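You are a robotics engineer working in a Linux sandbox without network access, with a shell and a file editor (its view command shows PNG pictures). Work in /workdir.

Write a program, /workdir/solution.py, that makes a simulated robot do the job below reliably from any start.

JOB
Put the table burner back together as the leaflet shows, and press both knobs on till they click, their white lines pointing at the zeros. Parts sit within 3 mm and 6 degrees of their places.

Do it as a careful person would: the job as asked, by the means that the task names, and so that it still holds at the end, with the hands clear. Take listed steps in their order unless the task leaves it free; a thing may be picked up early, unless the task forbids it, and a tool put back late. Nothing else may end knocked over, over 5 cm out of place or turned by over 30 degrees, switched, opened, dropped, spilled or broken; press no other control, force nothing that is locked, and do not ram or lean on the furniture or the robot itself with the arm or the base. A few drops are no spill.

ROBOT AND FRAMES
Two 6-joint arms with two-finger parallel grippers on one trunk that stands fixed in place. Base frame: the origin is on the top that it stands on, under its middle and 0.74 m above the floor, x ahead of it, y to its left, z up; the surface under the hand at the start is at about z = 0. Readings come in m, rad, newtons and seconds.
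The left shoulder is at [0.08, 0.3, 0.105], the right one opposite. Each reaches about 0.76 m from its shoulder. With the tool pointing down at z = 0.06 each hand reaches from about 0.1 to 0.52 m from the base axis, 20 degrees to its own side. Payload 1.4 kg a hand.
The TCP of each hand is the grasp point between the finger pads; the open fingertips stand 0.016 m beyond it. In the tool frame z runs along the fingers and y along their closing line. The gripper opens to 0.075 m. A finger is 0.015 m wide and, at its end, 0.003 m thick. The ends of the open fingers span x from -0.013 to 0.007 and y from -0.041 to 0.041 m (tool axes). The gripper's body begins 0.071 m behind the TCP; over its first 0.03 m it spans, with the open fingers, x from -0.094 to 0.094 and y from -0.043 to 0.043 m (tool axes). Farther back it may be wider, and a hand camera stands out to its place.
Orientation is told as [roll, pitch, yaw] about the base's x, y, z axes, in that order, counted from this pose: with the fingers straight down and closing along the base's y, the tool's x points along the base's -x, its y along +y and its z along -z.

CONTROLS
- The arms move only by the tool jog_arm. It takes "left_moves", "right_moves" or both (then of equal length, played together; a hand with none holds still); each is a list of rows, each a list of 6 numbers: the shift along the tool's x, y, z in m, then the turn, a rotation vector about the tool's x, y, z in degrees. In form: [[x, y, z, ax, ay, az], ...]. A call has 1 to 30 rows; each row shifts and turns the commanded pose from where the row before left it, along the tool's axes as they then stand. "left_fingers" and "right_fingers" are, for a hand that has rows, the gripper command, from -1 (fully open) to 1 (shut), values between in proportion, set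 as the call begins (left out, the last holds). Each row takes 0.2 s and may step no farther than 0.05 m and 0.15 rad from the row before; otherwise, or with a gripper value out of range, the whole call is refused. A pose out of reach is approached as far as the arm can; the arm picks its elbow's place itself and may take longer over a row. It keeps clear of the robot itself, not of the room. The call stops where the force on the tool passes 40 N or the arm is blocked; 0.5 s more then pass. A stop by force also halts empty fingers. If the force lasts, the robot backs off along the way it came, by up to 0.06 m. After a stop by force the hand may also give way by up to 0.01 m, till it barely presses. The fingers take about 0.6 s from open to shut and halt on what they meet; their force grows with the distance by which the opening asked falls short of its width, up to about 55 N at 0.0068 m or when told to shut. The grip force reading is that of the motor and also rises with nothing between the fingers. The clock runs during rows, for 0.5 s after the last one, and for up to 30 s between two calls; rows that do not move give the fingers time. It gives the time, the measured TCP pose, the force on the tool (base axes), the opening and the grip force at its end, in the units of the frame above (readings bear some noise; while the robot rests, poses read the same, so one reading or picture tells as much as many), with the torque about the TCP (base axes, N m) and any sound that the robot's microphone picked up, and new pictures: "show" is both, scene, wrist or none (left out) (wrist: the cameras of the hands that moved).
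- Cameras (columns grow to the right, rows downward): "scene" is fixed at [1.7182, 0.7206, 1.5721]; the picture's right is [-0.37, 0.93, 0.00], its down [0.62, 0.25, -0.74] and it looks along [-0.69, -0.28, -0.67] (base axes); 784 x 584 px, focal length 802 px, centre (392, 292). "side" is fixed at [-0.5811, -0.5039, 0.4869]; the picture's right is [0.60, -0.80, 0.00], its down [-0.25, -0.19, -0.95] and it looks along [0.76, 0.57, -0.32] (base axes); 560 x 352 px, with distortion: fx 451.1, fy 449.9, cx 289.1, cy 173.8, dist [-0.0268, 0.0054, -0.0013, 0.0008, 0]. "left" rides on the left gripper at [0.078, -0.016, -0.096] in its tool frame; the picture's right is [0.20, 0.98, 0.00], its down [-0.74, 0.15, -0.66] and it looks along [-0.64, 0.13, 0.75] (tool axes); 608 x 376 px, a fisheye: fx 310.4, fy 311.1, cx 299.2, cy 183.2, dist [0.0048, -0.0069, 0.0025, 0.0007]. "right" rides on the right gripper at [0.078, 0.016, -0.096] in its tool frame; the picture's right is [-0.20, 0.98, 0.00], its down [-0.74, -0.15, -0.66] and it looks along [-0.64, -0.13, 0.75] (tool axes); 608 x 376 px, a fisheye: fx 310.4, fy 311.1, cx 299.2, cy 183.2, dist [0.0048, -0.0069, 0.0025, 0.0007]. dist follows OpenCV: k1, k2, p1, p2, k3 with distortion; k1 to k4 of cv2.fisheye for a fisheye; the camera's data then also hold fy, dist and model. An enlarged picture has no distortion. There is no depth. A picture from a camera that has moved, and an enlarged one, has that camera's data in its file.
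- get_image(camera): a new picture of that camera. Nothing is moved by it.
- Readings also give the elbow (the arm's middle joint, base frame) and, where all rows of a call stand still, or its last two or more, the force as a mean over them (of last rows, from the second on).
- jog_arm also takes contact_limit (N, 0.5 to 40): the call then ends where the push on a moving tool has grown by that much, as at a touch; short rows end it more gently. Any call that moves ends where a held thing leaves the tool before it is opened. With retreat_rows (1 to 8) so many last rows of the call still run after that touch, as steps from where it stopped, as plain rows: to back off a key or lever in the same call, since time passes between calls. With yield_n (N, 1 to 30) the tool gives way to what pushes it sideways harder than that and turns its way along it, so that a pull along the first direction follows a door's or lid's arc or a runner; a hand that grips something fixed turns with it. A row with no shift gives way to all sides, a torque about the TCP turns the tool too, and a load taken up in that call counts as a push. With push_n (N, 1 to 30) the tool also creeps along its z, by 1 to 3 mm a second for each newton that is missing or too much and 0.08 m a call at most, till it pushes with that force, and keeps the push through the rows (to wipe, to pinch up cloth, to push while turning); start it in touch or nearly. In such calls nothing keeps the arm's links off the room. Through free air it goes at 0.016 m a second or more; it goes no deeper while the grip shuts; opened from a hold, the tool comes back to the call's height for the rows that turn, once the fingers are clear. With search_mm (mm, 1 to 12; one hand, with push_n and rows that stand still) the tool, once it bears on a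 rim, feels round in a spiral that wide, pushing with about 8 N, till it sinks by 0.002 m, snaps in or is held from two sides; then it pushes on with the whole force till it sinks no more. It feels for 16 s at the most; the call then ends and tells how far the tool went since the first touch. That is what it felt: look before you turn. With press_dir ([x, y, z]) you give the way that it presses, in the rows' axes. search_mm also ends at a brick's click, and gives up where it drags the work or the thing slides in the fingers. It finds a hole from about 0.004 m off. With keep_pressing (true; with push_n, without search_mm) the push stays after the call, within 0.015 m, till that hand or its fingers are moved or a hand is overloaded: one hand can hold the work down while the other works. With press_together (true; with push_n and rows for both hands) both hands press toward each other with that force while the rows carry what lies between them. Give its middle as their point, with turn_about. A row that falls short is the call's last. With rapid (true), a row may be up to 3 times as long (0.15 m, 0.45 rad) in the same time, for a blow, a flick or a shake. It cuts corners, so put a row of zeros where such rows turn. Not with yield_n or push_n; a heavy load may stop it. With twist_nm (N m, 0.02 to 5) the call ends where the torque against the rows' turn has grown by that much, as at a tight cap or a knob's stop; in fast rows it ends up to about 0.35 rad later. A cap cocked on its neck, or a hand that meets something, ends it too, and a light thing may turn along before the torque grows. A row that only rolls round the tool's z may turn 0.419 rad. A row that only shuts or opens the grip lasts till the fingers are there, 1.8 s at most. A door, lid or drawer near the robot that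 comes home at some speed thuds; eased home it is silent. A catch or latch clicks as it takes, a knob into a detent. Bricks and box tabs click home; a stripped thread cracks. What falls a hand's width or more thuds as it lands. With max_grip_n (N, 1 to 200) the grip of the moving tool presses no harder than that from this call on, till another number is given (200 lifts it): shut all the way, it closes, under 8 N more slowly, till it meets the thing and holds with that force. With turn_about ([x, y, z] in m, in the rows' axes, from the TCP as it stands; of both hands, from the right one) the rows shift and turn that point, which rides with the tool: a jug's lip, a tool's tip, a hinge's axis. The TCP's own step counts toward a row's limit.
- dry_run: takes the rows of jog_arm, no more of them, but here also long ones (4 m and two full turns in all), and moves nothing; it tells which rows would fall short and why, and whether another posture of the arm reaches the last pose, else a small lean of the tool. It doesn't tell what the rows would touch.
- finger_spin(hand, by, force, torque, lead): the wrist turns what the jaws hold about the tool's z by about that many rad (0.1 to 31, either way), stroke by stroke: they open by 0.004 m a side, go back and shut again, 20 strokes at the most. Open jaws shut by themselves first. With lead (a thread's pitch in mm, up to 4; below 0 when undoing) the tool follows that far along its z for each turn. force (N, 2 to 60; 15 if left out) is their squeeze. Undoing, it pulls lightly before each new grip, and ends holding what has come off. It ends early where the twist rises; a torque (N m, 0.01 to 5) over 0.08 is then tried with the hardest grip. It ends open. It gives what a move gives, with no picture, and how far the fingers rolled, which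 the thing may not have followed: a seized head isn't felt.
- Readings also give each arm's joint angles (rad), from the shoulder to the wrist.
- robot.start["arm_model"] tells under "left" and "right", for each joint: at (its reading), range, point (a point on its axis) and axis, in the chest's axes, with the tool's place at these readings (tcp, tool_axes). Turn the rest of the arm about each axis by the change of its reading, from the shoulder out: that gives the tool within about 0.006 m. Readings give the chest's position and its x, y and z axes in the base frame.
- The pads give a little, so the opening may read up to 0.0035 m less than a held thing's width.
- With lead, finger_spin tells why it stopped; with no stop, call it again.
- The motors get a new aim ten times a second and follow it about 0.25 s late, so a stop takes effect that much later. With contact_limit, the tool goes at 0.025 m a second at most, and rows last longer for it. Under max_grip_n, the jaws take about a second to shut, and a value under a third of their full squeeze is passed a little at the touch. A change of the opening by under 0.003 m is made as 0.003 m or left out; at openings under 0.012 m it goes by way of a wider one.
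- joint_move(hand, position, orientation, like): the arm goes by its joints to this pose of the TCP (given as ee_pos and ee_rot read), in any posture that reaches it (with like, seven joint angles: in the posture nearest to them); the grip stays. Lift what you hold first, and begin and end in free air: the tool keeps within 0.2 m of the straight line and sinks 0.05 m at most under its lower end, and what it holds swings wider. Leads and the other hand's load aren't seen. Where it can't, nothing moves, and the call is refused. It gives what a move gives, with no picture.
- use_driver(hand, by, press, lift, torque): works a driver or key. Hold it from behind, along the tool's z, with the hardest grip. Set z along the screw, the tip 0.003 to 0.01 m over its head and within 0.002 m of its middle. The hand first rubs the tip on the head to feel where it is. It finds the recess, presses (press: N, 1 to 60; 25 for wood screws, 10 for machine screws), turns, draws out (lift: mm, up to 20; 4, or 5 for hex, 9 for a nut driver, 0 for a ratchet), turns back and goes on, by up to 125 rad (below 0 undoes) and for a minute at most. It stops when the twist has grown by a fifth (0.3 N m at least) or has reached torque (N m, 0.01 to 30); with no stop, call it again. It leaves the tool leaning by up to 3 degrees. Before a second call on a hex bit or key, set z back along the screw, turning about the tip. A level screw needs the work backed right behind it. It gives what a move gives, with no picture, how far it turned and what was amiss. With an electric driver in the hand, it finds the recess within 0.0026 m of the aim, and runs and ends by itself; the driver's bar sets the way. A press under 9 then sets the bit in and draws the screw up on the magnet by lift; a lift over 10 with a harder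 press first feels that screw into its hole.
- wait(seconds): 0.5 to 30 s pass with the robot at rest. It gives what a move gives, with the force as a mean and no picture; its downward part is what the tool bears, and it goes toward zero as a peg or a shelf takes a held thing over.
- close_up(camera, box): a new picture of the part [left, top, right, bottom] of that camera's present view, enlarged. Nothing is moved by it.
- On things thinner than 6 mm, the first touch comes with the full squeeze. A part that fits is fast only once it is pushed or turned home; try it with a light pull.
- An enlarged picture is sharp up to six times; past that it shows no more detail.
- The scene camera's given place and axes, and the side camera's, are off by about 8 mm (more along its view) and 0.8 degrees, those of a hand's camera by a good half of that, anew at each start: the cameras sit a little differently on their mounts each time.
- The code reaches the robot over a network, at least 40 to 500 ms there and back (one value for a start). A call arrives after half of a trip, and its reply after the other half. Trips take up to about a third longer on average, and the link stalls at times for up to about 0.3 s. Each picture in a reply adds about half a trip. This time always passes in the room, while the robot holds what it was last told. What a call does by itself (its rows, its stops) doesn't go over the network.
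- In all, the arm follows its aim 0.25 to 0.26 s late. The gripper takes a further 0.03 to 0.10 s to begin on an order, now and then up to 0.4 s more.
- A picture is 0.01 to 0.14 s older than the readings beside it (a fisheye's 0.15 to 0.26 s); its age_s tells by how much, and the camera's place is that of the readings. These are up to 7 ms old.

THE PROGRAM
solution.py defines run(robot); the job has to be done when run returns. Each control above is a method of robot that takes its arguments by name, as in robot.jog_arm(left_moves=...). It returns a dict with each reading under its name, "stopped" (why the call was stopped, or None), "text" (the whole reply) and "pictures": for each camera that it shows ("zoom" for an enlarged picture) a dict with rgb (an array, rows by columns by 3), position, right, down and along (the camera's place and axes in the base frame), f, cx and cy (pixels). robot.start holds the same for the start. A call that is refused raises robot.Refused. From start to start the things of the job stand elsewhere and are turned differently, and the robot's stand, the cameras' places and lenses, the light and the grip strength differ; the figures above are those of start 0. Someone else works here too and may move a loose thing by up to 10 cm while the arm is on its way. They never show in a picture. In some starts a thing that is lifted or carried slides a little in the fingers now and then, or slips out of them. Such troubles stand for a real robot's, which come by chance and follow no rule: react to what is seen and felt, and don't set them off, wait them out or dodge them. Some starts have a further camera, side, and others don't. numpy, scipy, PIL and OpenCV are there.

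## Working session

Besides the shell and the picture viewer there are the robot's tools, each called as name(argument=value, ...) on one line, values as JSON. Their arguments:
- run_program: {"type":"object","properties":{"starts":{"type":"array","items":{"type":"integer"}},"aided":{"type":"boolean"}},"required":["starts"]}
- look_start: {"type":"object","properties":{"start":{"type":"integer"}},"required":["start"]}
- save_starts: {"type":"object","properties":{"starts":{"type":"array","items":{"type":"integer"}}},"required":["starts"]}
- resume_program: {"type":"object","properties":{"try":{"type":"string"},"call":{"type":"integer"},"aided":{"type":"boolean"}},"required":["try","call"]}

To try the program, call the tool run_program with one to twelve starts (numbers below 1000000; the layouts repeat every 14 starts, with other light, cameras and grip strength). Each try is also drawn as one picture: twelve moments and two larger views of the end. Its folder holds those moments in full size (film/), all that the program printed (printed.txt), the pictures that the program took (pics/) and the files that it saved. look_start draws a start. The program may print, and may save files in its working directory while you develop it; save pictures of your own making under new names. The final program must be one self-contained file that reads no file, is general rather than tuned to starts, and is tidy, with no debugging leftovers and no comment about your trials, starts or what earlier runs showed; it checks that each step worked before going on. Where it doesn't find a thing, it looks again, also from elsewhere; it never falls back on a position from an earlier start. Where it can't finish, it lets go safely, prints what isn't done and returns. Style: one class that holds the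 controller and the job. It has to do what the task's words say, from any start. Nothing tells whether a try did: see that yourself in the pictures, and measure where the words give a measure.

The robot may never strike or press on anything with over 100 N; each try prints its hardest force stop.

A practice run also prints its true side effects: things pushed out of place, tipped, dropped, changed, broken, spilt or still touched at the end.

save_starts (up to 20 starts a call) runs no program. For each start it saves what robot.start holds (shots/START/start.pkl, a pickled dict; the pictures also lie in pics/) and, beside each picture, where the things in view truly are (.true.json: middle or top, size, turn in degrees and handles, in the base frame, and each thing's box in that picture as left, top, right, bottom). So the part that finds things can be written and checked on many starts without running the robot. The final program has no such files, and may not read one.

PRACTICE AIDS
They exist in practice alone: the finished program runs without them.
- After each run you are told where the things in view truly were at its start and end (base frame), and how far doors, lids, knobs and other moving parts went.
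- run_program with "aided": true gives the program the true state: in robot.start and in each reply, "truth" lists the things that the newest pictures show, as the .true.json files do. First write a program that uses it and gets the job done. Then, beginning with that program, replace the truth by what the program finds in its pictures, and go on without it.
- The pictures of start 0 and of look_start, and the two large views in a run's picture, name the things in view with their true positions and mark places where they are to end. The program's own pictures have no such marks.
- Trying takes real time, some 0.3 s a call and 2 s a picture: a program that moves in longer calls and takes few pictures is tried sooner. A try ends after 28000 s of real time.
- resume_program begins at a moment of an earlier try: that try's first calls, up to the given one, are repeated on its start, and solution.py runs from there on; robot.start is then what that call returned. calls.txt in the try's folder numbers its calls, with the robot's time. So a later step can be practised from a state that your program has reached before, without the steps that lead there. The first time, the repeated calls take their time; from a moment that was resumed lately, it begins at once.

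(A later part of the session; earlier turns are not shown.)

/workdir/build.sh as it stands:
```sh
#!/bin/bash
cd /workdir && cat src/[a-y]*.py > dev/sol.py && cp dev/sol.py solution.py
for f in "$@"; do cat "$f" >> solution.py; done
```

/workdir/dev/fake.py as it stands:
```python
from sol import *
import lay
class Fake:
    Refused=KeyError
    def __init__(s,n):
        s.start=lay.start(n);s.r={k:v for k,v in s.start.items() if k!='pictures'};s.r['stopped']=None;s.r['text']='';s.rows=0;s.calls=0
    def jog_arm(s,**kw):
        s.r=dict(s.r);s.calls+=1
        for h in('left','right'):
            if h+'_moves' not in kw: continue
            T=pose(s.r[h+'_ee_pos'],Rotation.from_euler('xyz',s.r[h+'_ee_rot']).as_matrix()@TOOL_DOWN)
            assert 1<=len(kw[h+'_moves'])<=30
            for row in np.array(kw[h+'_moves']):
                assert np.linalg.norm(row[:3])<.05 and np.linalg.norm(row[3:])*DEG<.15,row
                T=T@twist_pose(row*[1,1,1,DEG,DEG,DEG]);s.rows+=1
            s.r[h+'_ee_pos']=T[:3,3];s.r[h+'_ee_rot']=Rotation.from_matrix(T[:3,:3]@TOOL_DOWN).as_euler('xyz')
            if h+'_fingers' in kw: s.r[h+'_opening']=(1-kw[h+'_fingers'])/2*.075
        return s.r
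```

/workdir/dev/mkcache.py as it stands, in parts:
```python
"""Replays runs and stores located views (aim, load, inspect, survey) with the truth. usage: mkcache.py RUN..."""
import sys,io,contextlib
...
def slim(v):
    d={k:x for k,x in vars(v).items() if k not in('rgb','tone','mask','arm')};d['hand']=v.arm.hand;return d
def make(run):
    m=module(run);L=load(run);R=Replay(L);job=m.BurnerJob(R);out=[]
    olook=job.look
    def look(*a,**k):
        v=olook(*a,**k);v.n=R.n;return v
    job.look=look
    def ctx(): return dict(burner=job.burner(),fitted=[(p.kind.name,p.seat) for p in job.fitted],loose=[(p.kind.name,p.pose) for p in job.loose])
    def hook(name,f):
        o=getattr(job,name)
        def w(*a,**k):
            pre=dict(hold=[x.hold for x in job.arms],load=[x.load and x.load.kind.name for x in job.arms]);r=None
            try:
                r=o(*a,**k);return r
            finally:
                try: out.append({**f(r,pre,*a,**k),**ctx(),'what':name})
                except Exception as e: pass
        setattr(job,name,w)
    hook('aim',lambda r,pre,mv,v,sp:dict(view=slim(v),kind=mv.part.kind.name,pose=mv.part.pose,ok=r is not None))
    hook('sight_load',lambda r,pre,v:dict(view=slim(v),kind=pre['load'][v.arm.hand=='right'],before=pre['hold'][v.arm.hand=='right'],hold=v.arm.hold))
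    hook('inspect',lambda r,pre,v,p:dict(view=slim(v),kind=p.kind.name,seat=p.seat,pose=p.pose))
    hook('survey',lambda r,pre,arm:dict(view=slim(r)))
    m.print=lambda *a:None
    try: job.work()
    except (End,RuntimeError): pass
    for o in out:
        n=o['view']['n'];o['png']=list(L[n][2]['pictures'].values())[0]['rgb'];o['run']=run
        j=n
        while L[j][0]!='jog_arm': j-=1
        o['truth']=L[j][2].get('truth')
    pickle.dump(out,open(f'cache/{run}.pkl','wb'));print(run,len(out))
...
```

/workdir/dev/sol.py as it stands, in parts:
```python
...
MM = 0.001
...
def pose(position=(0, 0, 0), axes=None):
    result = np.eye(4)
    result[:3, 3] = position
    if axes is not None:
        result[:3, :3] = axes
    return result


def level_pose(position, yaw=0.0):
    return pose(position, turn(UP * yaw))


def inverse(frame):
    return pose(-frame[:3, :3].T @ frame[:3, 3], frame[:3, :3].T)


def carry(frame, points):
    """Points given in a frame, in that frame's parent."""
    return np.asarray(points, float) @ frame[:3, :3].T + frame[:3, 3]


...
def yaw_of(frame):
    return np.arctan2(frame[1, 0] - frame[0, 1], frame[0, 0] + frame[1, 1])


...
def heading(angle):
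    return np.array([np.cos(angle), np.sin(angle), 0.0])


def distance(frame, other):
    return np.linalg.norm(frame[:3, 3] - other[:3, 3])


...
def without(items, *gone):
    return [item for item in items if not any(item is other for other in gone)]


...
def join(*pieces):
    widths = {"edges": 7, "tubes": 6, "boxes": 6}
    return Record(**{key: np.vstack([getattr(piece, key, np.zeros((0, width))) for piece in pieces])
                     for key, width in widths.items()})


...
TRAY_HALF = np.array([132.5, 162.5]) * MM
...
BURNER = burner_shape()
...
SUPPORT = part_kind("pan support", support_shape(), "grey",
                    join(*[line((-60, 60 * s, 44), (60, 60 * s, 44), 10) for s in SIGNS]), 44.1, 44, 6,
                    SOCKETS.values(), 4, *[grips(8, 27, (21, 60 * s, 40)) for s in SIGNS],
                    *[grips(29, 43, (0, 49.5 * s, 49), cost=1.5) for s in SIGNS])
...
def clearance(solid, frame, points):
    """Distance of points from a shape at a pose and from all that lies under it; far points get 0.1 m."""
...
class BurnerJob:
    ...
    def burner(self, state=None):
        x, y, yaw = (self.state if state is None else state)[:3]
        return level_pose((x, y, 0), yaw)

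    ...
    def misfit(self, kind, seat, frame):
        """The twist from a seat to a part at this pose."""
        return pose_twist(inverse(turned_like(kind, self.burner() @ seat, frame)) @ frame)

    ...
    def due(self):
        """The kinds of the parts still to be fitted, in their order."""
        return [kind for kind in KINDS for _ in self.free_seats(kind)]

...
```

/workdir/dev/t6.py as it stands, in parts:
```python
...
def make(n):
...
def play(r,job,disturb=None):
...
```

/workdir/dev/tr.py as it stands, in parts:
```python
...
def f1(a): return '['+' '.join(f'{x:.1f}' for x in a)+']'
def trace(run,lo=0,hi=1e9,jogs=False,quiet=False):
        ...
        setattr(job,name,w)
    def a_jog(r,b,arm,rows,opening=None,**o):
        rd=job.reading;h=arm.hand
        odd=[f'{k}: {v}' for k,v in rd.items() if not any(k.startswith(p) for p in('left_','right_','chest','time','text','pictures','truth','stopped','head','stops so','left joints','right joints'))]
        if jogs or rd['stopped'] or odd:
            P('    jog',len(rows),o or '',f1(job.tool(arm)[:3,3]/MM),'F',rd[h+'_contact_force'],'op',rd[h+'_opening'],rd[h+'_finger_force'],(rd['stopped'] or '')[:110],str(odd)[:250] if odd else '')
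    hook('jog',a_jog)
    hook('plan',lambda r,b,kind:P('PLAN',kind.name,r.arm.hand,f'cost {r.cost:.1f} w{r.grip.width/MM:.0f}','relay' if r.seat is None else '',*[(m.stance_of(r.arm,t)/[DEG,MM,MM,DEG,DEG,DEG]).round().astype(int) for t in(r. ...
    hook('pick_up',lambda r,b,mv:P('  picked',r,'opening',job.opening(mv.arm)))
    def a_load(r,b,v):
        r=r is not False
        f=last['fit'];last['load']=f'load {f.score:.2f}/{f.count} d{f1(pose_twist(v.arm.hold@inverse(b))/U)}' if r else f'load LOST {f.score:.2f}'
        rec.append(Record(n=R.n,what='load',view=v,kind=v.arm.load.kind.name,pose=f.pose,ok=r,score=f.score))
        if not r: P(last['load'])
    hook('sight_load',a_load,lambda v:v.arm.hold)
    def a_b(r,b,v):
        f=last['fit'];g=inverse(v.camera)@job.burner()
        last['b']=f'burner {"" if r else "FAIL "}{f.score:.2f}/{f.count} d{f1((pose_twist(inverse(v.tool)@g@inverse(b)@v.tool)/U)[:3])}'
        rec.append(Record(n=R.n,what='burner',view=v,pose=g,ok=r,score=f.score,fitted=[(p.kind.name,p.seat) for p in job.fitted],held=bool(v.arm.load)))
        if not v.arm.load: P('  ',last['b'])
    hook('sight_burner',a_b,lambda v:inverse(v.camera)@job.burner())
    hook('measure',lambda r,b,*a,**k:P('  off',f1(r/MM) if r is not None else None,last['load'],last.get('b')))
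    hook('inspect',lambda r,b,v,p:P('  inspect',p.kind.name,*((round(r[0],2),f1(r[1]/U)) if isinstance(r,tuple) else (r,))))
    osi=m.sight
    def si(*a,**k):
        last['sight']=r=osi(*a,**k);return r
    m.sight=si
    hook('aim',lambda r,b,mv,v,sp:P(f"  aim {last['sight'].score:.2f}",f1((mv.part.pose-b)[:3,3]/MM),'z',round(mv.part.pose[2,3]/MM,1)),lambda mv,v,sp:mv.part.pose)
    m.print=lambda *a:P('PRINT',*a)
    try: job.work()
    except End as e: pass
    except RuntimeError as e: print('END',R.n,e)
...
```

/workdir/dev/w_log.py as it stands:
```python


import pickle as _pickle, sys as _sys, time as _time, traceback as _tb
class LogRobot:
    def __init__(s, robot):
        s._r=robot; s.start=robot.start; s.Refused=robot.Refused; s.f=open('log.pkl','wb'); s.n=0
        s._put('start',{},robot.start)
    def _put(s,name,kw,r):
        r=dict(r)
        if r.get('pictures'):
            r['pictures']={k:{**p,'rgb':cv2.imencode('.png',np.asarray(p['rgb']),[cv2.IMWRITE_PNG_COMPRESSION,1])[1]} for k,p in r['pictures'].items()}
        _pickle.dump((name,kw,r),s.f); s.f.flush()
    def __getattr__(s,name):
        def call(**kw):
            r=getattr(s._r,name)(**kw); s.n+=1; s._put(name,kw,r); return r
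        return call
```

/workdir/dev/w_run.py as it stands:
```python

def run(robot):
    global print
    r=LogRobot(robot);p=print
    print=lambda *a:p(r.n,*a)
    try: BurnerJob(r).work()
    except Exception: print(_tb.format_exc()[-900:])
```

View /workdir/dev/o.png

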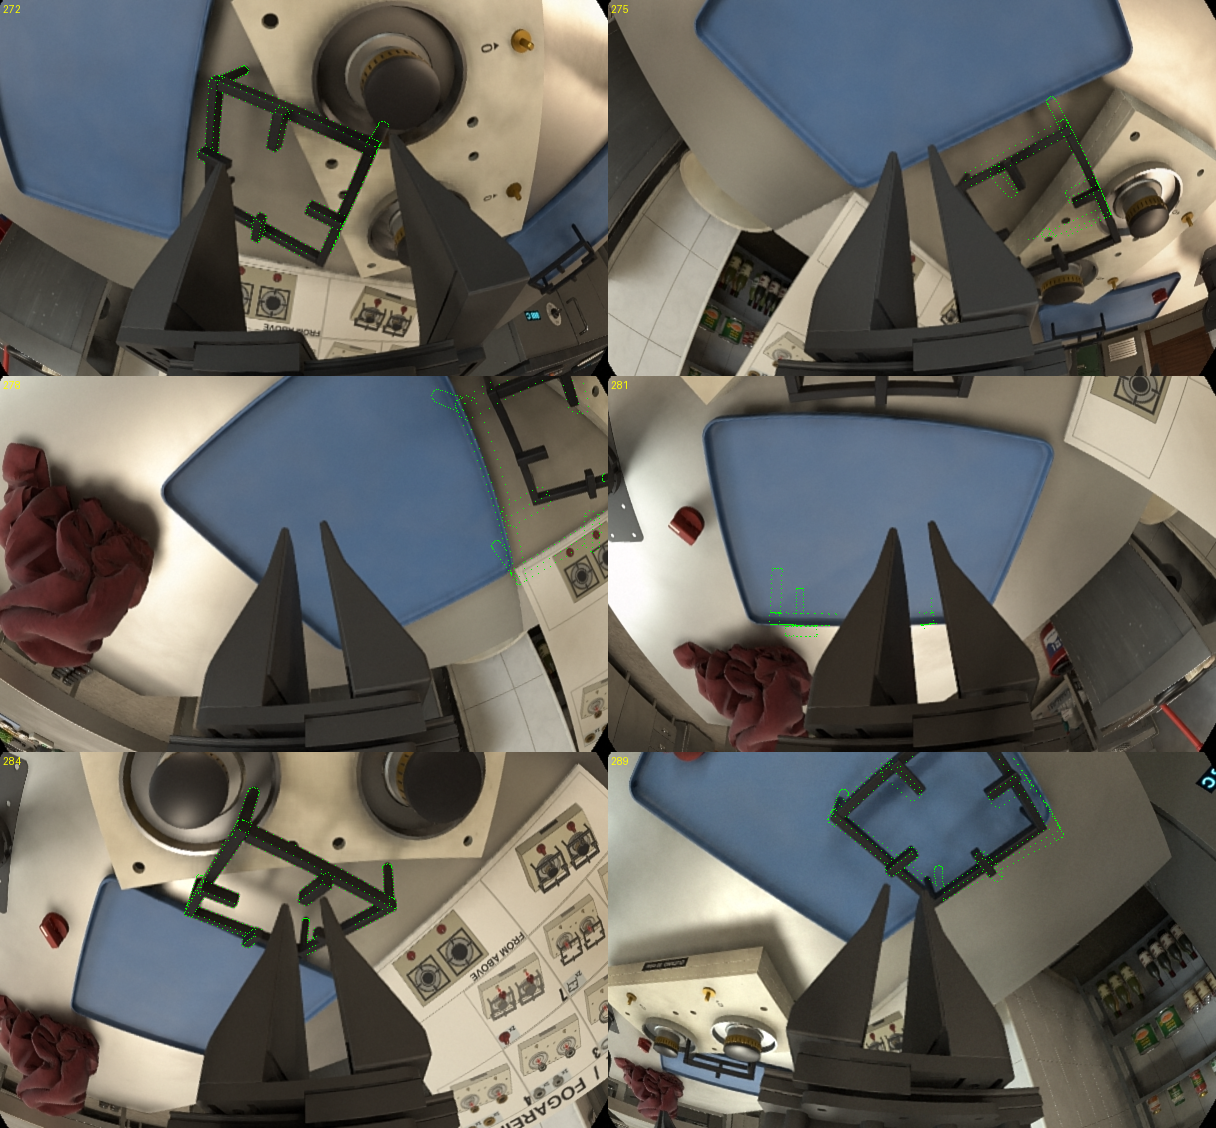

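```bash
cd /workdir; ./build.sh dev/w_log.py dev/w_run.py; cd dev; cat > t11.py <<'EOF'
"""Planner under random displacement of the next part. usage: t11.py seed0 seed1"""
from t6 import *
for seed in range(int(sys.argv[1]),int(sys.argv[2])):
    rng=np.random.default_rng(seed);n=seed%14;t0=time.time();r,job=make(n);when=set(rng.choice(12,3,replace=False));notes=[]
    def disturb(job,out):
        if len(job.fitted) not in when: return
        when.remove(len(job.fitted));kind=job.due()[0]
        P=[p for p in job.loose if p.kind is kind];p=P[rng.integers(len(P))]
        for _ in range(300):
            f=level_pose(p.pose[:3,3]+heading(rng.uniform(0,6.3))*rng.uniform(.04,.1),yaw_of(p.pose)+rng.uniform(-.5,.5))
            h=carry(f,kind.hull);low=h[kind.hull[:,2]<.008]
            b=np.min([(np.abs(carry(inverse(t),low))[...,:2]-TRAY_HALF).max(-1) for t in job.trays],0)
            if b.min()>.001: f[2,3]=0
            elif b.max()>-.007: continue
            h=carry(f,kind.hull)
            if clearance(BURNER,job.burner(),h).min()<.002 or min(np.linalg.norm(h-a.foot,axis=1).min() for a in job.arms)<.06: continue
            def hit(q):
                if q.kind is SUPPORT: return clearance(kind.shape,f,carry(q.pose,q.kind.hull)).min()<.002
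                return clearance(q.kind.shape,q.pose,h).min()<.002 or (kind is not SUPPORT and distance(q.pose,f)<max(kind.radius,q.kind.radius))
            if any(hit(q) for q in without(job.loose,p)): continue
            p.pose=f;out.append('*(%d,%d)'%tuple(f[:2,3]/MM));return
    out=play(r,job,disturb)
    odd=[o for i,o in enumerate(out) if o.startswith('FAIL') or '>' in o or (i+1<len(out) and o[0]=='*' and ('>' in out[i+1] or 'FAIL' in out[i+1])) or (o[0]!='*' and float(o.split(':')[1].rstrip('w'))>6)]
    print(seed,n,len(job.fitted),' '.join(odd),f'{time.time()-t0:.0f}s',flush=True)
EOF
export OMP_NUM_THREADS=1 OPENBLAS_NUM_THREADS=1; (python t11.py 0 28 > o1.txt 2>&1 &); (python t11.py 28 56 > o2.txt 2>&1 &) ; echo ok
```

```text
ok
```

run_program(starts=[1,3,4,7,8,10,11,12], aided=true)

```text
start 1: the program ran to its end; ended at 918 s after 464 calls; force stops 0; side effects: none; picture: runs/011_start1/film.png
truly, at the start (base frame, m): table burner middle [0.309, 0.059, 0.033], turned -165.0 degrees; drip ring middle [0.269, 0.406, 0.011], turned -88.0 degrees; large burner body middle [0.466, 0.287, 0.022], turned -88.0 degrees; large flame crown middle [0.41, -0.247, 0.012], turned -86.0 degrees; large burner cap middle [0.298, 0.28, 0.011], turned -88.0 degrees; pan support middle [0.426, 0.408, 0.031], turned -88.0 degrees; drip ring middle [0.313, -0.382, 0.011], turned -86.0 degrees; small burner body middle [0.494, -0.24, 0.022], turned -86.0 degrees; small flame crown middle [0.381, 0.284, 0.012], turned -88.0 degrees; small burner cap middle [0.327, -0.253, 0.011], turned -86.0 degrees; pan support middle [0.469, -0.365, 0.031], turned -86.0 degrees; gas knob middle [0.231, 0.3, 0.016], turned -53.0 degrees; gas knob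 middle [0.144, -0.249, 0.012], turned 127.0 degrees; right burner tray middle [0.391, -0.324, 0.007], turned -86.0 degrees; left burner tray middle [0.353, 0.357, 0.007], turned -88.0 degrees; burner leaflet middle [0.645, 0.05, 0.133], turned -90.0 degrees
truly, at the end (base frame, m): table burner middle [0.309, 0.059, 0.033], turned -165.0 degrees; drip ring middle [0.391, 0.053, 0.057], turned 120.0 degrees; large burner body middle [0.392, 0.052, 0.052], turned -89.0 degrees; large flame crown middle [0.392, 0.052, 0.073], turned -26.0 degrees; large burner cap middle [0.392, 0.052, 0.082], turned -59.0 degrees; pan support middle [0.391, 0.053, 0.071], turned -165.0 degrees; drip ring middle [0.241, 0.013, 0.057], turned 84.0 degrees; small burner body middle [0.241, 0.012, 0.052], turned -25.0 degrees; small flame crown middle [0.241, 0.012, 0.073], turned 61.0 degrees; small burner cap middle [0.241, 0.012, 0.082], turned 154.0 degrees; pan support middle [0.241, 0.012, 0.071], turned 15.0 degrees; gas knob middle [0.364, 0.157, 0.065], turned -165.0 degrees; gas knob middle [0.144, -0.249, 0.012], turned 127.0 degrees; red staff t-shirt middle [0.188, -0.587, 0.044], its own corners (two of the hem, then the upper outer ends) [[0.179, -0.493, 0.005], [0.207, -0.597, 0.002], [0.058, -0.506, 0.012], [0.247, -0.517, 0.001]], the middle of its top edge [0.155, -0.698, 0.005], 12% lying open; left burner tray middle [0.353, 0.357, 0.007], turned -88.0 degrees; right burner tray middle [0.391, -0.324, 0.007], turned -86.0 degrees
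377 Setback: the right hand was held up on its way.
385 Setback: the right hand was held up on its way.
391 Setback: the right hand was held up on its way.
397 Setback: the right hand was held up on its way.
403 Setback: the right hand was held up on its way.
408 Setback: the right hand was held up on its way.
415 Setback: the right hand was held up on its way.
420 Setback: the right hand was held up on its way.
423 Setback: the right hand was held up on its way.
429 Setback: the right hand was held up on its way.
432 Setback: the right hand was held up on its way.
438 Setback: the right hand was held up on its way.
441 Setback: the right hand was held up on its way.
447 Setback: the right hand was held up on its way.
454 Setback: the left hand was held up on its way.
461 Setback: the right hand was held up on its way.
464 Not done: knob not fitted.

start 3: the program ran to its end; ended at 735 s after 428 calls; force stops 0; side effects: none; picture: runs/011_start3/film.png
truly, at the start (base frame, m): table burner middle [0.363, 0.137, 0.033], turned -179.0 degrees; drip ring middle [0.269, 0.478, 0.011], turned -86.0 degrees; large burner body middle [0.469, 0.364, 0.022], turned -86.0 degrees; large flame crown middle [0.39, -0.195, 0.012], turned -92.0 degrees; large burner cap middle [0.301, 0.353, 0.011], turned -86.0 degrees; pan support middle [0.426, 0.484, 0.031], turned -86.0 degrees; drip ring middle [0.279, -0.319, 0.011], turned -92.0 degrees; small burner body middle [0.475, -0.198, 0.022], turned -92.0 degrees; small flame crown middle [0.384, 0.359, 0.012], turned -86.0 degrees; small burner cap middle [0.307, -0.193, 0.011], turned -92.0 degrees; pan support middle [0.437, -0.319, 0.031], turned -92.0 degrees; gas knob middle [0.233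, 0.371, 0.016], turned -51.0 degrees; gas knob middle [0.248, -0.206, 0.016], turned -116.0 degrees; right burner tray middle [0.363, -0.27, 0.007], turned -92.0 degrees; left burner tray middle [0.354, 0.432, 0.007], turned -86.0 degrees; burner leaflet middle [0.645, 0.1, 0.133], turned -90.0 degrees
truly, at the end (base frame, m): table burner middle [0.363, 0.137, 0.033], turned -179.0 degrees; drip ring middle [0.441, 0.111, 0.057], turned -179.0 degrees; large burner body middle [0.442, 0.11, 0.052], turned -130.0 degrees; large flame crown middle [0.442, 0.11, 0.073], turned 165.0 degrees; large burner cap middle [0.441, 0.11, 0.082], turned -40.0 degrees; pan support middle [0.441, 0.11, 0.071], turned -179.0 degrees; drip ring middle [0.286, 0.108, 0.057], turned 75.0 degrees; small burner body middle [0.286, 0.108, 0.052], turned -89.0 degrees; small flame crown middle [0.287, 0.108, 0.073], turned -128.0 degrees; small burner cap middle [0.286, 0.109, 0.082], turned 135.0 degrees; pan support middle [0.286, 0.109, 0.071], turned 1.0 degrees; gas knob middle [0.284, 0.216, 0.065], turned -179.0 degrees; gas knob middle [0.44, 0.218, 0.065], turned -178.0 degrees; red staff t-shirt middle [0.188, -0.537, 0.044], its own corners (two of the hem, then the upper outer ends) [[0.179, -0.443, 0.005], [0.207, -0.547, 0.002], [0.058, -0.456, 0.012], [0.247, -0.467, 0.001]], the middle of its top edge [0.155, -0.648, 0.005], 12% lying open; left burner tray middle [0.354, 0.432, 0.007], turned -86.0 degrees; right burner tray middle [0.363, -0.27, 0.007], turned -92.0 degrees
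428 The burner is put together.

start 4: the program ran to its end; ended at 626 s after 395 calls; force stops 0; side effects: none; picture: runs/011_start4/film.png
truly, at the start (base frame, m): table burner middle [0.263, 0.039, 0.033], turned 173.0 degrees; drip ring middle [0.272, 0.419, 0.011], turned -97.0 degrees; large burner body middle [0.448, 0.27, 0.022], turned -97.0 degrees; large flame crown middle [0.393, -0.218, 0.012], turned -96.0 degrees; large burner cap middle [0.281, 0.29, 0.011], turned -97.0 degrees; pan support middle [0.427, 0.396, 0.031], turned -97.0 degrees; drip ring middle [0.274, -0.334, 0.011], turned -96.0 degrees; small burner body middle [0.478, -0.227, 0.022], turned -96.0 degrees; small flame crown middle [0.363, 0.28, 0.012], turned -97.0 degrees; small burner cap middle [0.31, -0.21, 0.011], turned -96.0 degrees; pan support middle [0.43, -0.345, 0.031], turned -96.0 degrees; gas knob middle [0.217, 0.321, 0.016], turned -62.0 degrees; gas knob middle [0.249, -0.244, 0.016], turned -86.0 degrees; right burner tray middle [0.361, -0.29, 0.007], turned -96.0 degrees; left burner tray middle [0.347, 0.358, 0.007], turned -97.0 degrees; burner leaflet middle [0.639, 0.117, 0.133], turned -90.0 degrees
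truly, at the end (base frame, m): table burner middle [0.263, 0.039, 0.033], turned 173.0 degrees; drip ring middle [0.182, 0.021, 0.057], turned 81.0 degrees; large burner body middle [0.338, 0.002, 0.052], turned -149.0 degrees; large flame crown middle [0.338, 0.002, 0.073], turned 107.0 degrees; large burner cap middle [0.338, 0.002, 0.082], turned -165.0 degrees; pan support middle [0.338, 0.002, 0.071], turned 173.0 degrees; drip ring middle [0.337, 0.001, 0.057], turned 46.0 degrees; small burner body middle [0.182, 0.021, 0.052], turned -43.0 degrees; small flame crown middle [0.182, 0.021, 0.073], turned 1.0 degrees; small burner cap middle [0.182, 0.02, 0.082], turned -58.0 degrees; pan support middle [0.182, 0.021, 0.071], turned -7.0 degrees; gas knob middle [0.351, 0.109, 0.065], turned 172.0 degrees; gas knob middle [0.196, 0.128, 0.065], turned 174.0 degrees; red staff t-shirt middle [0.188, -0.587, 0.044], its own corners (two of the hem, then the upper outer ends) [[0.179, -0.493, 0.005], [0.207, -0.597, 0.002], [0.058, -0.506, 0.012], [0.247, -0.517, 0.001]], the middle of its top edge [0.155, -0.698, 0.005], 12% lying open; left burner tray middle [0.347, 0.358, 0.007], turned -97.0 degrees; right burner tray middle [0.361, -0.29, 0.007], turned -96.0 degrees
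395 The burner is put together.

start 7: the program ran to its end; ended at 767 s after 413 calls; force stops 0; side effects: none; picture: runs/011_start7/film.png
truly, at the start (base frame, m): table burner middle [0.295, -0.06, 0.033], turned -140.0 degrees; drip ring middle [0.265, 0.409, 0.011], turned -102.0 degrees; large burner body middle [0.426, 0.245, 0.022], turned -102.0 degrees; large flame crown middle [0.4, -0.32, 0.012], turned -90.0 degrees; large burner cap middle [0.262, 0.28, 0.011], turned -102.0 degrees; pan support middle [0.417, 0.371, 0.031], turned -102.0 degrees; drip ring middle [0.293, -0.447, 0.011], turned -90.0 degrees; small burner body middle [0.485, -0.32, 0.022], turned -90.0 degrees; small flame crown middle [0.343, 0.262, 0.012], turned -102.0 degrees; small burner cap middle [0.317, -0.32, 0.011], turned -90.0 degrees; pan support middle [0.45, -0.442, 0.031], turned -90.0 degrees; gas knob middle [0.201, 0.316, 0.016], turned -67.0 degrees; gas knob middle [0.171, -0.373, 0.012], turned 41.0 degrees; left burner tray middle [0.334, 0.341, 0.007], turned -102.0 degrees; right burner tray middle [0.375, -0.395, 0.007], turned -90.0 degrees; burner leaflet middle [0.645, -0.05, 0.133], turned -90.0 degrees
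truly, at the end (base frame, m): table burner middle [0.295, -0.06, 0.033], turned -140.0 degrees; drip ring middle [0.253, -0.131, 0.057], turned 144.0 degrees; large burner body middle [0.373, -0.031, 0.052], turned 13.0 degrees; large flame crown middle [0.373, -0.031, 0.073], turned 114.0 degrees; large burner cap middle [0.373, -0.032, 0.082], turned 133.0 degrees; pan support middle [0.374, -0.031, 0.071], turned -141.0 degrees; drip ring middle [0.373, -0.032, 0.057], turned 71.0 degrees; small burner body middle [0.254, -0.131, 0.052], turned -95.0 degrees; small flame crown middle [0.254, -0.132, 0.073], turned 177.0 degrees; small burner cap middle [0.254, -0.132, 0.082], turned 85.0 degrees; pan support middle [0.253, -0.132, 0.071], turned 40.0 degrees; gas knob middle [0.304, 0.051, 0.065], turned -140.0 degrees; gas knob middle [0.184, -0.048, 0.065], turned -141.0 degrees; left burner tray middle [0.334, 0.341, 0.007], turned -102.0 degrees; right burner tray middle [0.375, -0.395, 0.007], turned -90.0 degrees; red staff t-shirt middle [0.188, -0.687, 0.044], its own corners (two of the hem, then the upper outer ends) [[0.179, -0.593, 0.005], [0.207, -0.697, 0.002], [0.058, -0.606, 0.012], [0.247, -0.617, 0.001]], the middle of its top edge [0.155, -0.798, 0.005], 12% lying open
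145 Setback: the large burner body slipped out of the left hand.
413 The burner is put together.

start 8: the program ran to its end; ended at 657 s after 410 calls; force stops 0; side effects: none; picture: runs/011_start8/film.png
truly, at the start (base frame, m): table burner middle [0.289, 0.068, 0.033], turned -165.0 degrees; drip ring middle [0.282, 0.452, 0.011], turned -97.0 degrees; large burner body middle [0.457, 0.303, 0.022], turned -97.0 degrees; large flame crown middle [0.376, -0.225, 0.012], turned -89.0 degrees; large burner cap middle [0.291, 0.323, 0.011], turned -97.0 degrees; pan support middle [0.437, 0.428, 0.031], turned -97.0 degrees; drip ring middle [0.271, -0.354, 0.011], turned -89.0 degrees; small burner body middle [0.461, -0.224, 0.022], turned -89.0 degrees; small flame crown middle [0.373, 0.313, 0.012], turned -97.0 degrees; small burner cap middle [0.293, -0.226, 0.011], turned -89.0 degrees; pan support middle [0.428, -0.347, 0.031], turned -89.0 degrees; gas knob middle [0.227, 0.353, 0.016], turned -62.0 degrees; gas knob middle [0.233, -0.237, 0.016], turned -151.0 degrees; right burner tray middle [0.352, -0.301, 0.007], turned -89.0 degrees; left burner tray middle [0.357, 0.39, 0.007], turned -97.0 degrees; burner leaflet middle [0.645, 0.05, 0.133], turned -90.0 degrees
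truly, at the end (base frame, m): table burner middle [0.289, 0.068, 0.033], turned -165.0 degrees; drip ring middle [0.372, 0.06, 0.057], turned 156.0 degrees; large burner body middle [0.372, 0.06, 0.052], turned -142.0 degrees; large flame crown middle [0.372, 0.06, 0.073], turned -29.0 degrees; large burner cap middle [0.372, 0.06, 0.082], turned -159.0 degrees; pan support middle [0.371, 0.061, 0.071], turned -165.0 degrees; drip ring middle [0.221, 0.02, 0.057], turned 90.0 degrees; small burner body middle [0.22, 0.021, 0.052], turned -30.0 degrees; small flame crown middle [0.22, 0.021, 0.073], turned -158.0 degrees; small burner cap middle [0.22, 0.021, 0.082], turned -90.0 degrees; pan support middle [0.221, 0.02, 0.071], turned 15.0 degrees; gas knob middle [0.344, 0.165, 0.065], turned -166.0 degrees; gas knob middle [0.193, 0.125, 0.065], turned -165.0 degrees; red staff t-shirt middle [0.188, -0.587, 0.044], its own corners (two of the hem, then the upper outer ends) [[0.179, -0.493, 0.005], [0.207, -0.597, 0.002], [0.058, -0.506, 0.012], [0.247, -0.517, 0.001]], the middle of its top edge [0.155, -0.698, 0.005], 12% lying open; left burner tray middle [0.357, 0.39, 0.007], turned -97.0 degrees; right burner tray middle [0.352, -0.301, 0.007], turned -89.0 degrees
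223 Setback: the small flame crown slipped out of the left hand.
410 The burner is put together.

start 10: the program ran to its end; ended at 965 s after 523 calls; force stops 0; side effects: none; picture: runs/011_start10/film.png
truly, at the start (base frame, m): table burner middle [0.338, 0.1, 0.033], turned -103.0 degrees; drip ring middle [0.274, 0.549, 0.011], turned -100.0 degrees; large burner body middle [0.44, 0.39, 0.022], turned -100.0 degrees; large flame crown middle [0.4, -0.17, 0.012], turned -90.0 degrees; large burner cap middle [0.275, 0.42, 0.011], turned -100.0 degrees; pan support middle [0.428, 0.516, 0.031], turned -100.0 degrees; drip ring middle [0.293, -0.297, 0.011], turned -90.0 degrees; small burner body middle [0.485, -0.17, 0.022], turned -90.0 degrees; small flame crown middle [0.357, 0.405, 0.012], turned -100.0 degrees; small burner cap middle [0.317, -0.17, 0.011], turned -90.0 degrees; pan support middle [0.45, -0.292, 0.031], turned -90.0 degrees; gas knob middle [0.213, 0.455, 0.016], turned -65.0 degrees; gas knob middle [0.168, -0.204, 0.012], turned -9.0 degrees; right burner tray middle [0.375, -0.245, 0.007], turned -90.0 degrees; left burner tray middle [0.345, 0.484, 0.007], turned -100.0 degrees; burner leaflet middle [0.645, 0.1, 0.133], turned -90.0 degrees
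truly, at the end (base frame, m): table burner middle [0.338, 0.1, 0.033], turned -103.0 degrees; drip ring middle [0.382, 0.171, 0.057], turned 167.0 degrees; large burner cap middle [0.383, 0.168, 0.082], turned -128.0 degrees; pan support middle [0.383, 0.17, 0.071], turned 167.0 degrees; drip ring middle [0.347, 0.016, 0.057], turned 46.0 degrees; small burner body middle [0.347, 0.018, 0.052], turned 92.0 degrees; small flame crown middle [0.347, 0.018, 0.073], turned 36.0 degrees; small burner cap middle [0.347, 0.018, 0.082], turned -13.0 degrees; pan support middle [0.348, 0.017, 0.071], turned -13.0 degrees; gas knob middle [0.242, 0.043, 0.065], turned -104.0 degrees; gas knob middle [0.278, 0.195, 0.065], turned -103.0 degrees; red staff t-shirt middle [0.188, -0.537, 0.044], its own corners (two of the hem, then the upper outer ends) [[0.179, -0.443, 0.005], [0.207, -0.547, 0.002], [0.058, -0.456, 0.012], [0.247, -0.467, 0.001]], the middle of its top edge [0.155, -0.648, 0.005], 12% lying open; left burner tray middle [0.345, 0.484, 0.007], turned -100.0 degrees; right burner tray middle [0.375, -0.245, 0.007], turned -90.0 degrees; wash arm middle [0.297, 0.448, -0.231], turned 0.0 degrees; left wash arm tray middle [0.297, 0.523, -0.241], turned -90.0 degrees
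200 Setback: the large flame crown isn't where it was seen before.
277 Setback: the small flame crown slipped out of the left hand.
423 Setback: the knob can't be made out in the hand.
460 Setback: the left hand was held up on its way.
464 Setback: the left hand was held up on its way.
523 The burner is put together.

start 11: the program ran to its end; ended at 643 s after 419 calls; force stops 0; side effects: none; picture: runs/011_start11/film.png
truly, at the start (base frame, m): table burner middle [0.276, 0.045, 0.033], turned -150.0 degrees; drip ring middle [0.276, 0.429, 0.011], turned -88.0 degrees; large burner body middle [0.473, 0.31, 0.022], turned -88.0 degrees; large flame crown middle [0.4, -0.22, 0.012], turned -90.0 degrees; large burner cap middle [0.305, 0.303, 0.011], turned -88.0 degrees; pan support middle [0.433, 0.43, 0.031], turned -88.0 degrees; drip ring middle [0.293, -0.347, 0.011], turned -90.0 degrees; small burner body middle [0.485, -0.22, 0.022], turned -90.0 degrees; small flame crown middle [0.388, 0.306, 0.012], turned -88.0 degrees; small burner cap middle [0.317, -0.22, 0.011], turned -90.0 degrees; pan support middle [0.45, -0.342, 0.031], turned -90.0 degrees; gas knob middle [0.237, 0.324, 0.016], turned -53.0 degrees; gas knob middle [0.156, -0.235, 0.012], turned -63.0 degrees; right burner tray middle [0.375, -0.295, 0.007], turned -90.0 degrees; left burner tray middle [0.36, 0.38, 0.007], turned -88.0 degrees; burner leaflet middle [0.645, 0.05, 0.133], turned -90.0 degrees
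truly, at the end (base frame, m): table burner middle [0.276, 0.045, 0.033], turned -150.0 degrees; drip ring middle [0.358, 0.061, 0.057], turned 121.0 degrees; large burner body middle [0.357, 0.059, 0.052], turned 91.0 degrees; large flame crown middle [0.358, 0.06, 0.073], turned -31.0 degrees; large burner cap middle [0.357, 0.06, 0.082], turned -44.0 degrees; pan support middle [0.357, 0.059, 0.071], turned -150.0 degrees; drip ring middle [0.223, -0.019, 0.057], turned 78.0 degrees; small burner body middle [0.222, -0.018, 0.052], turned -30.0 degrees; small flame crown middle [0.221, -0.019, 0.073], turned -133.0 degrees; small burner cap middle [0.221, -0.019, 0.082], turned 149.0 degrees; pan support middle [0.223, -0.019, 0.071], turned -60.0 degrees; gas knob middle [0.304, 0.153, 0.065], turned -150.0 degrees; gas knob middle [0.168, 0.076, 0.065], turned -149.0 degrees; red staff t-shirt middle [0.188, -0.587, 0.044], its own corners (two of the hem, then the upper outer ends) [[0.179, -0.493, 0.005], [0.207, -0.597, 0.002], [0.058, -0.506, 0.012], [0.247, -0.517, 0.001]], the middle of its top edge [0.155, -0.698, 0.005], 12% lying open; left burner tray middle [0.36, 0.38, 0.007], turned -88.0 degrees; right burner tray middle [0.375, -0.295, 0.007], turned -90.0 degrees
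338 Setback: the fingers met something over the knob.
345 Setback: the knob needs another grip.
379 Setback: the fingers met something over the knob.
419 The burner is put together.

start 12: the program ran to its end; ended at 749 s after 443 calls; force stops 0; side effects: none; picture: runs/011_start12/film.png
truly, at the start (base frame, m): table burner middle [0.268, 0.093, 0.033], turned 167.0 degrees; drip ring middle [0.256, 0.481, 0.011], turned -91.0 degrees; large burner body middle [0.446, 0.351, 0.022], turned -91.0 degrees; large flame crown middle [0.382, -0.234, 0.012], turned -86.0 degrees; large burner cap middle [0.278, 0.354, 0.011], turned -91.0 degrees; pan support middle [0.412, 0.474, 0.031], turned -91.0 degrees; drip ring middle [0.284, -0.368, 0.011], turned -86.0 degrees; small burner body middle [0.467, -0.228, 0.022], turned -86.0 degrees; small flame crown middle [0.361, 0.353, 0.012], turned -91.0 degrees; small burner cap middle [0.299, -0.239, 0.011], turned -86.0 degrees; pan support middle [0.44, -0.352, 0.031], turned -86.0 degrees; gas knob middle [0.211, 0.378, 0.016], turned -56.0 degrees; gas knob middle [0.234, -0.267, 0.016], turned -121.0 degrees; right burner tray middle [0.362, -0.31, 0.007], turned -86.0 degrees; left burner tray middle [0.337, 0.428, 0.007], turned -91.0 degrees; burner leaflet middle [0.637, 0.068, 0.133], turned -87.0 degrees
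truly, at the end (base frame, m): table burner middle [0.268, 0.093, 0.033], turned 167.0 degrees; drip ring middle [0.338, 0.048, 0.057], turned 167.0 degrees; large burner body middle [0.337, 0.049, 0.052], turned -179.0 degrees; large flame crown middle [0.337, 0.049, 0.073], turned -114.0 degrees; large burner cap middle [0.337, 0.048, 0.082], turned 31.0 degrees; pan support middle [0.338, 0.048, 0.071], turned 167.0 degrees; drip ring middle [0.187, 0.083, 0.057], turned 100.0 degrees; small burner body middle [0.186, 0.083, 0.052], turned -23.0 degrees; small flame crown middle [0.186, 0.084, 0.073], turned -149.0 degrees; small burner cap middle [0.185, 0.084, 0.082], turned -99.0 degrees; pan support middle [0.186, 0.083, 0.071], turned -13.0 degrees; gas knob middle [0.21, 0.188, 0.065], turned 166.0 degrees; gas knob middle [0.362, 0.153, 0.065], turned 167.0 degrees; left burner tray middle [0.337, 0.428, 0.007], turned -91.0 degrees; red staff t-shirt middle [0.188, -0.587, 0.044], its own corners (two of the hem, then the upper outer ends) [[0.179, -0.493, 0.005], [0.207, -0.597, 0.002], [0.058, -0.506, 0.012], [0.247, -0.517, 0.001]], the middle of its top edge [0.155, -0.698, 0.005], 12% lying open; right burner tray middle [0.362, -0.31, 0.007], turned -86.0 degrees
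403 Setback: the knob can't be made out in the hand.
443 The burner is put together.
```

```bash
cd /workdir/dev; cp -r ../src src_011; python - <<'EOF'
s=open('tr.py').read()
s=s.replace("hook('measure',lambda r,b,*a,**k:P('  off',f1(r/MM) if r is not None else None,last['load'],last.get('b')))","hook('measure',lambda r,b,*a,**k:P('  off',f1(r/U),last['load'],last.get('b')))")
a=s.index("    hook('inspect'");b=s.index("    osi=m.sight")
s=s[:a]+"    hook('sits_right',lambda r,b,arm,p:P('  sits',p.kind.name,r,round(last['sight'].score,2),f1(job.misfit(p.kind,p.seat,last['sight'].pose)/U)))\n"+s[b:]
s=s.replace("P('  picked',r,'opening'","P('  picked opening'")
open('tr.py','w').write(s)
s=open('mkcache.py').read()
s=s.replace("hook('aim',lambda r,pre,mv,v,sp:dict(view=slim(v),kind=mv.part.kind.name,pose=mv.part.pose,ok=r is not None))","hook('aim',lambda r,pre,mv,v,sp:dict(view=slim(v),kind=mv.part.kind.name,pose=mv.part.pose,ok=any(p is mv.part for p in job.loose)))")
s=s.replace("hook('inspect',lambda r,pre,v,p:dict(view=slim(v),","hook('sits_right',lambda r,pre,arm,p:dict(view=slim(job.lastview),ok=r,")
s=s.replace("v.n=R.n;return v","v.n=R.n;job.lastview=v;return v").replace("'mask','arm')","'mask','arm','ground','strayed')").replace("hold=v.arm.hold))","hold=v.arm.hold,ok=r))")
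open('mkcache.py','w').write(s)
EOF
cat o1.txt o2.txt | cut -c1-330; export OMP_NUM_THREADS=1 OPENBLAS_NUM_THREADS=1; mkdir -p tr; (for n in 1 10 3 4; do python tr.py 011_start$n 0 9999 -j > tr/011_$n.txt 2>&1; done &) ; for n in 11 12 7 8; do python tr.py 011_start$n 0 9999 -j > tr/011_$n.txt 2>&1; done; wc -l tr/*
```

```text
0 0 12  8s
1 1 12  8s
2 2 12 *(327,455) pasuL0:13.7>(348,311,4) pasuL0:11.4>(348,444,4) knR0:2.7>(155,-84,0) 28s
3 3 12 pasuR0:12.9>(371,-95,4) lacrR0:3.4>(107,-23,0) 18s
4 4 12  11s
5 5 12 *(356,-351) pasuR0:12.4>(155,-155,0) 17s
6 6 12 lacrR22:9.4 25s
7 7 12  21s
8 8 12  16s
9 9 12 laboL0:2.8>(143,59,0) *(461,-492) pasuR6:11.6>(336,-540,4) *(204,263) knL6:3.3>(108,-24,0) 27s
10 10 3 *(571,-192) FAIL RuntimeError('no hand can take a small burner body to its place') 11s
11 11 12 *(324,437) pasuL0:13.9>(263,299,3) pasuL0:11.4>(323,431,3) 24s
12 12 12 *(168,-247) knR0:3.5>(143,-60,0) 50s
13 13 12  12s
14 0 9 *(286,-311) pasuR0:12.4>(144,-71,0) FAIL RuntimeError('the left hand has no clear way') 15s
15 1 12  9s
16 2 12 knR0:2.7>(155,-84,0) 16s
17 3 12 *(333,-313) pasuR6:12.4>(444,-60,0) lacrR0:3.4>(107,-23,0) 22s
18 4 2 *(533,318) pasuL0:10.8>(420,396,3) pasuL0:10.7>(420,396,3) pasuL0:10.7>(420,396,3) pasuL0:10.7>(420,396,3) pasuL0:10.7>(420,396,3) pasuL0:10.7>(420,396,3) pasuL0:10.7>(420,396,3) pasuL0:10.7>(420,396,3) pasuL0:10.7>(420,396,3) pasuL0:10.7>(420,396,3) pasuL0:10.7>(420,396,3) pasuL0:10.7>(420,396,3) pasuL0:10.7>(420,396,3) 
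19 5 12 *(434,381) pasuL0:11.1>(324,431,4) 13s
20 6 3 *(566,-206) FAIL RuntimeError('no hand can take a small burner body to its place') 7s
21 7 3 *(550,-278) FAIL RuntimeError('no hand can take a small burner body to its place') 6s
22 8 12 *(430,-296) pasuR0:11.2>(312,-347,4) *(312,-288) pasuR0:11.3>(432,-347,4) 14s
23 9 12 *(354,288) pasuL0:13.0>(287,95,4) laboL0:2.8>(107,83,0) pasuL0:11.2>(191,107,4) knL0:2.7>(107,71,0) 41s
24 10 12 *(517,-201) pasuR0:10.9>(395,-299,3) lacrR0:2.9>(131,59,0) 18s
25 11 12  14s
26 12 12 knR0:2.7>(191,-60,0) 16s
27 13 12 *(272,473) pasuL0:13.7>(287,324,3) pasuL0:11.4>(287,456,3) 13s
28 0 2 *(483,320) FAIL RuntimeError('no hand can take a large burner body to its place') 6s
29 1 12  8s
30 2 2 *(549,302) FAIL RuntimeError('no hand can take a large burner body to its place') 8s
31 3 12 lacrR0:3.4>(107,-23,0) *(233,-256) knR0:2.8>(143,0,0) 22s
32 4 11 *(326,-320) pasuR0:12.6>(131,-132,0) FAIL RuntimeError('the right hand has no clear way') 12s
33 5 12 *(398,-313) pasuR0:11.5>(432,-191,4) 18s
34 6 12  16s
35 7 3 *(308,394) pasuL0:12.2>(204,168,3) *(558,-369) pasuR0:10.9>(444,-444,3) pasuR0:10.8>(444,-444,3) pasuR0:10.8>(444,-444,3) pasuR0:10.8>(444,-444,3) pasuR0:10.8>(444,-444,3) pasuR0:10.8>(444,-444,3) pasuR0:10.8>(444,-444,3) pasuR0:10.8>(444,-444,3) pasuR0:10.8>(444,-444,3) pasuR0:10.8>(444,-444,3) pasuR0:10.8>(444,-444,3) p
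36 8 12 *(401,345) pasuL0:11.4>(300,444,4) 11s
37 9 12 *(336,-551) pasuR6:12.4>(444,-299,3) laboL0:2.8>(143,59,0) *(262,168) knL0:2.7>(107,-24,0) 27s
38 10 12 lacrR0:2.9>(131,59,0) *(407,460) pasuL6:11.5>(300,540,4) 17s
39 11 12  9s
40 12 12 *(336,-357) pasuR0:13.0>(311,-132,3) knR0:2.7>(191,-60,0) 21s
41 13 12  11s
42 0 9 pasuR0:12.4>(144,-71,0) FAIL RuntimeError('the left hand has no clear way') 14s
43 1 12 *(450,-310) pasuR0:11.4>(335,-360,3) *(365,-313) pasuR0:11.1>(251,-347,3) 17s
44 2 12 *(318,442) pasuL0:13.9>(336,275,4) pasuL0:11.6>(336,444,4) *(330,377) pasuL0:11.6>(396,276,4) knR0:2.7>(155,-84,0) 28s
45 3 12 lacrR0:3.4>(107,-23,0) 20s
46 4 12  12s
47 5 12 *(288,425) pasuL0:12.7>(167,167,0) 13s
48 6 12 *(449,-300) pasuR0:11.3>(300,-371,4) *(425,330) pasuL0:11.3>(288,408,4) 17s
49 7 12  8s
50 8 12  8s
51 9 12 laboL0:2.8>(143,59,0) *(210,282) knL12:4.4>(107,23,0) 26s
52 10 3 *(557,-167) FAIL RuntimeError('no hand can take a small burner body to its place') 10s
53 11 12  15s
54 12 12 *(256,-308) knR0:2.6>(191,-60,0) 25s
55 13 12  11s
   511 tr/011_1.txt
   549 tr/011_10.txt
   444 tr/011_11.txt
   465 tr/011_12.txt
   229 tr/011_3.txt
   430 tr/011_7.txt
   429 tr/011_8.txt
  3057 total
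```

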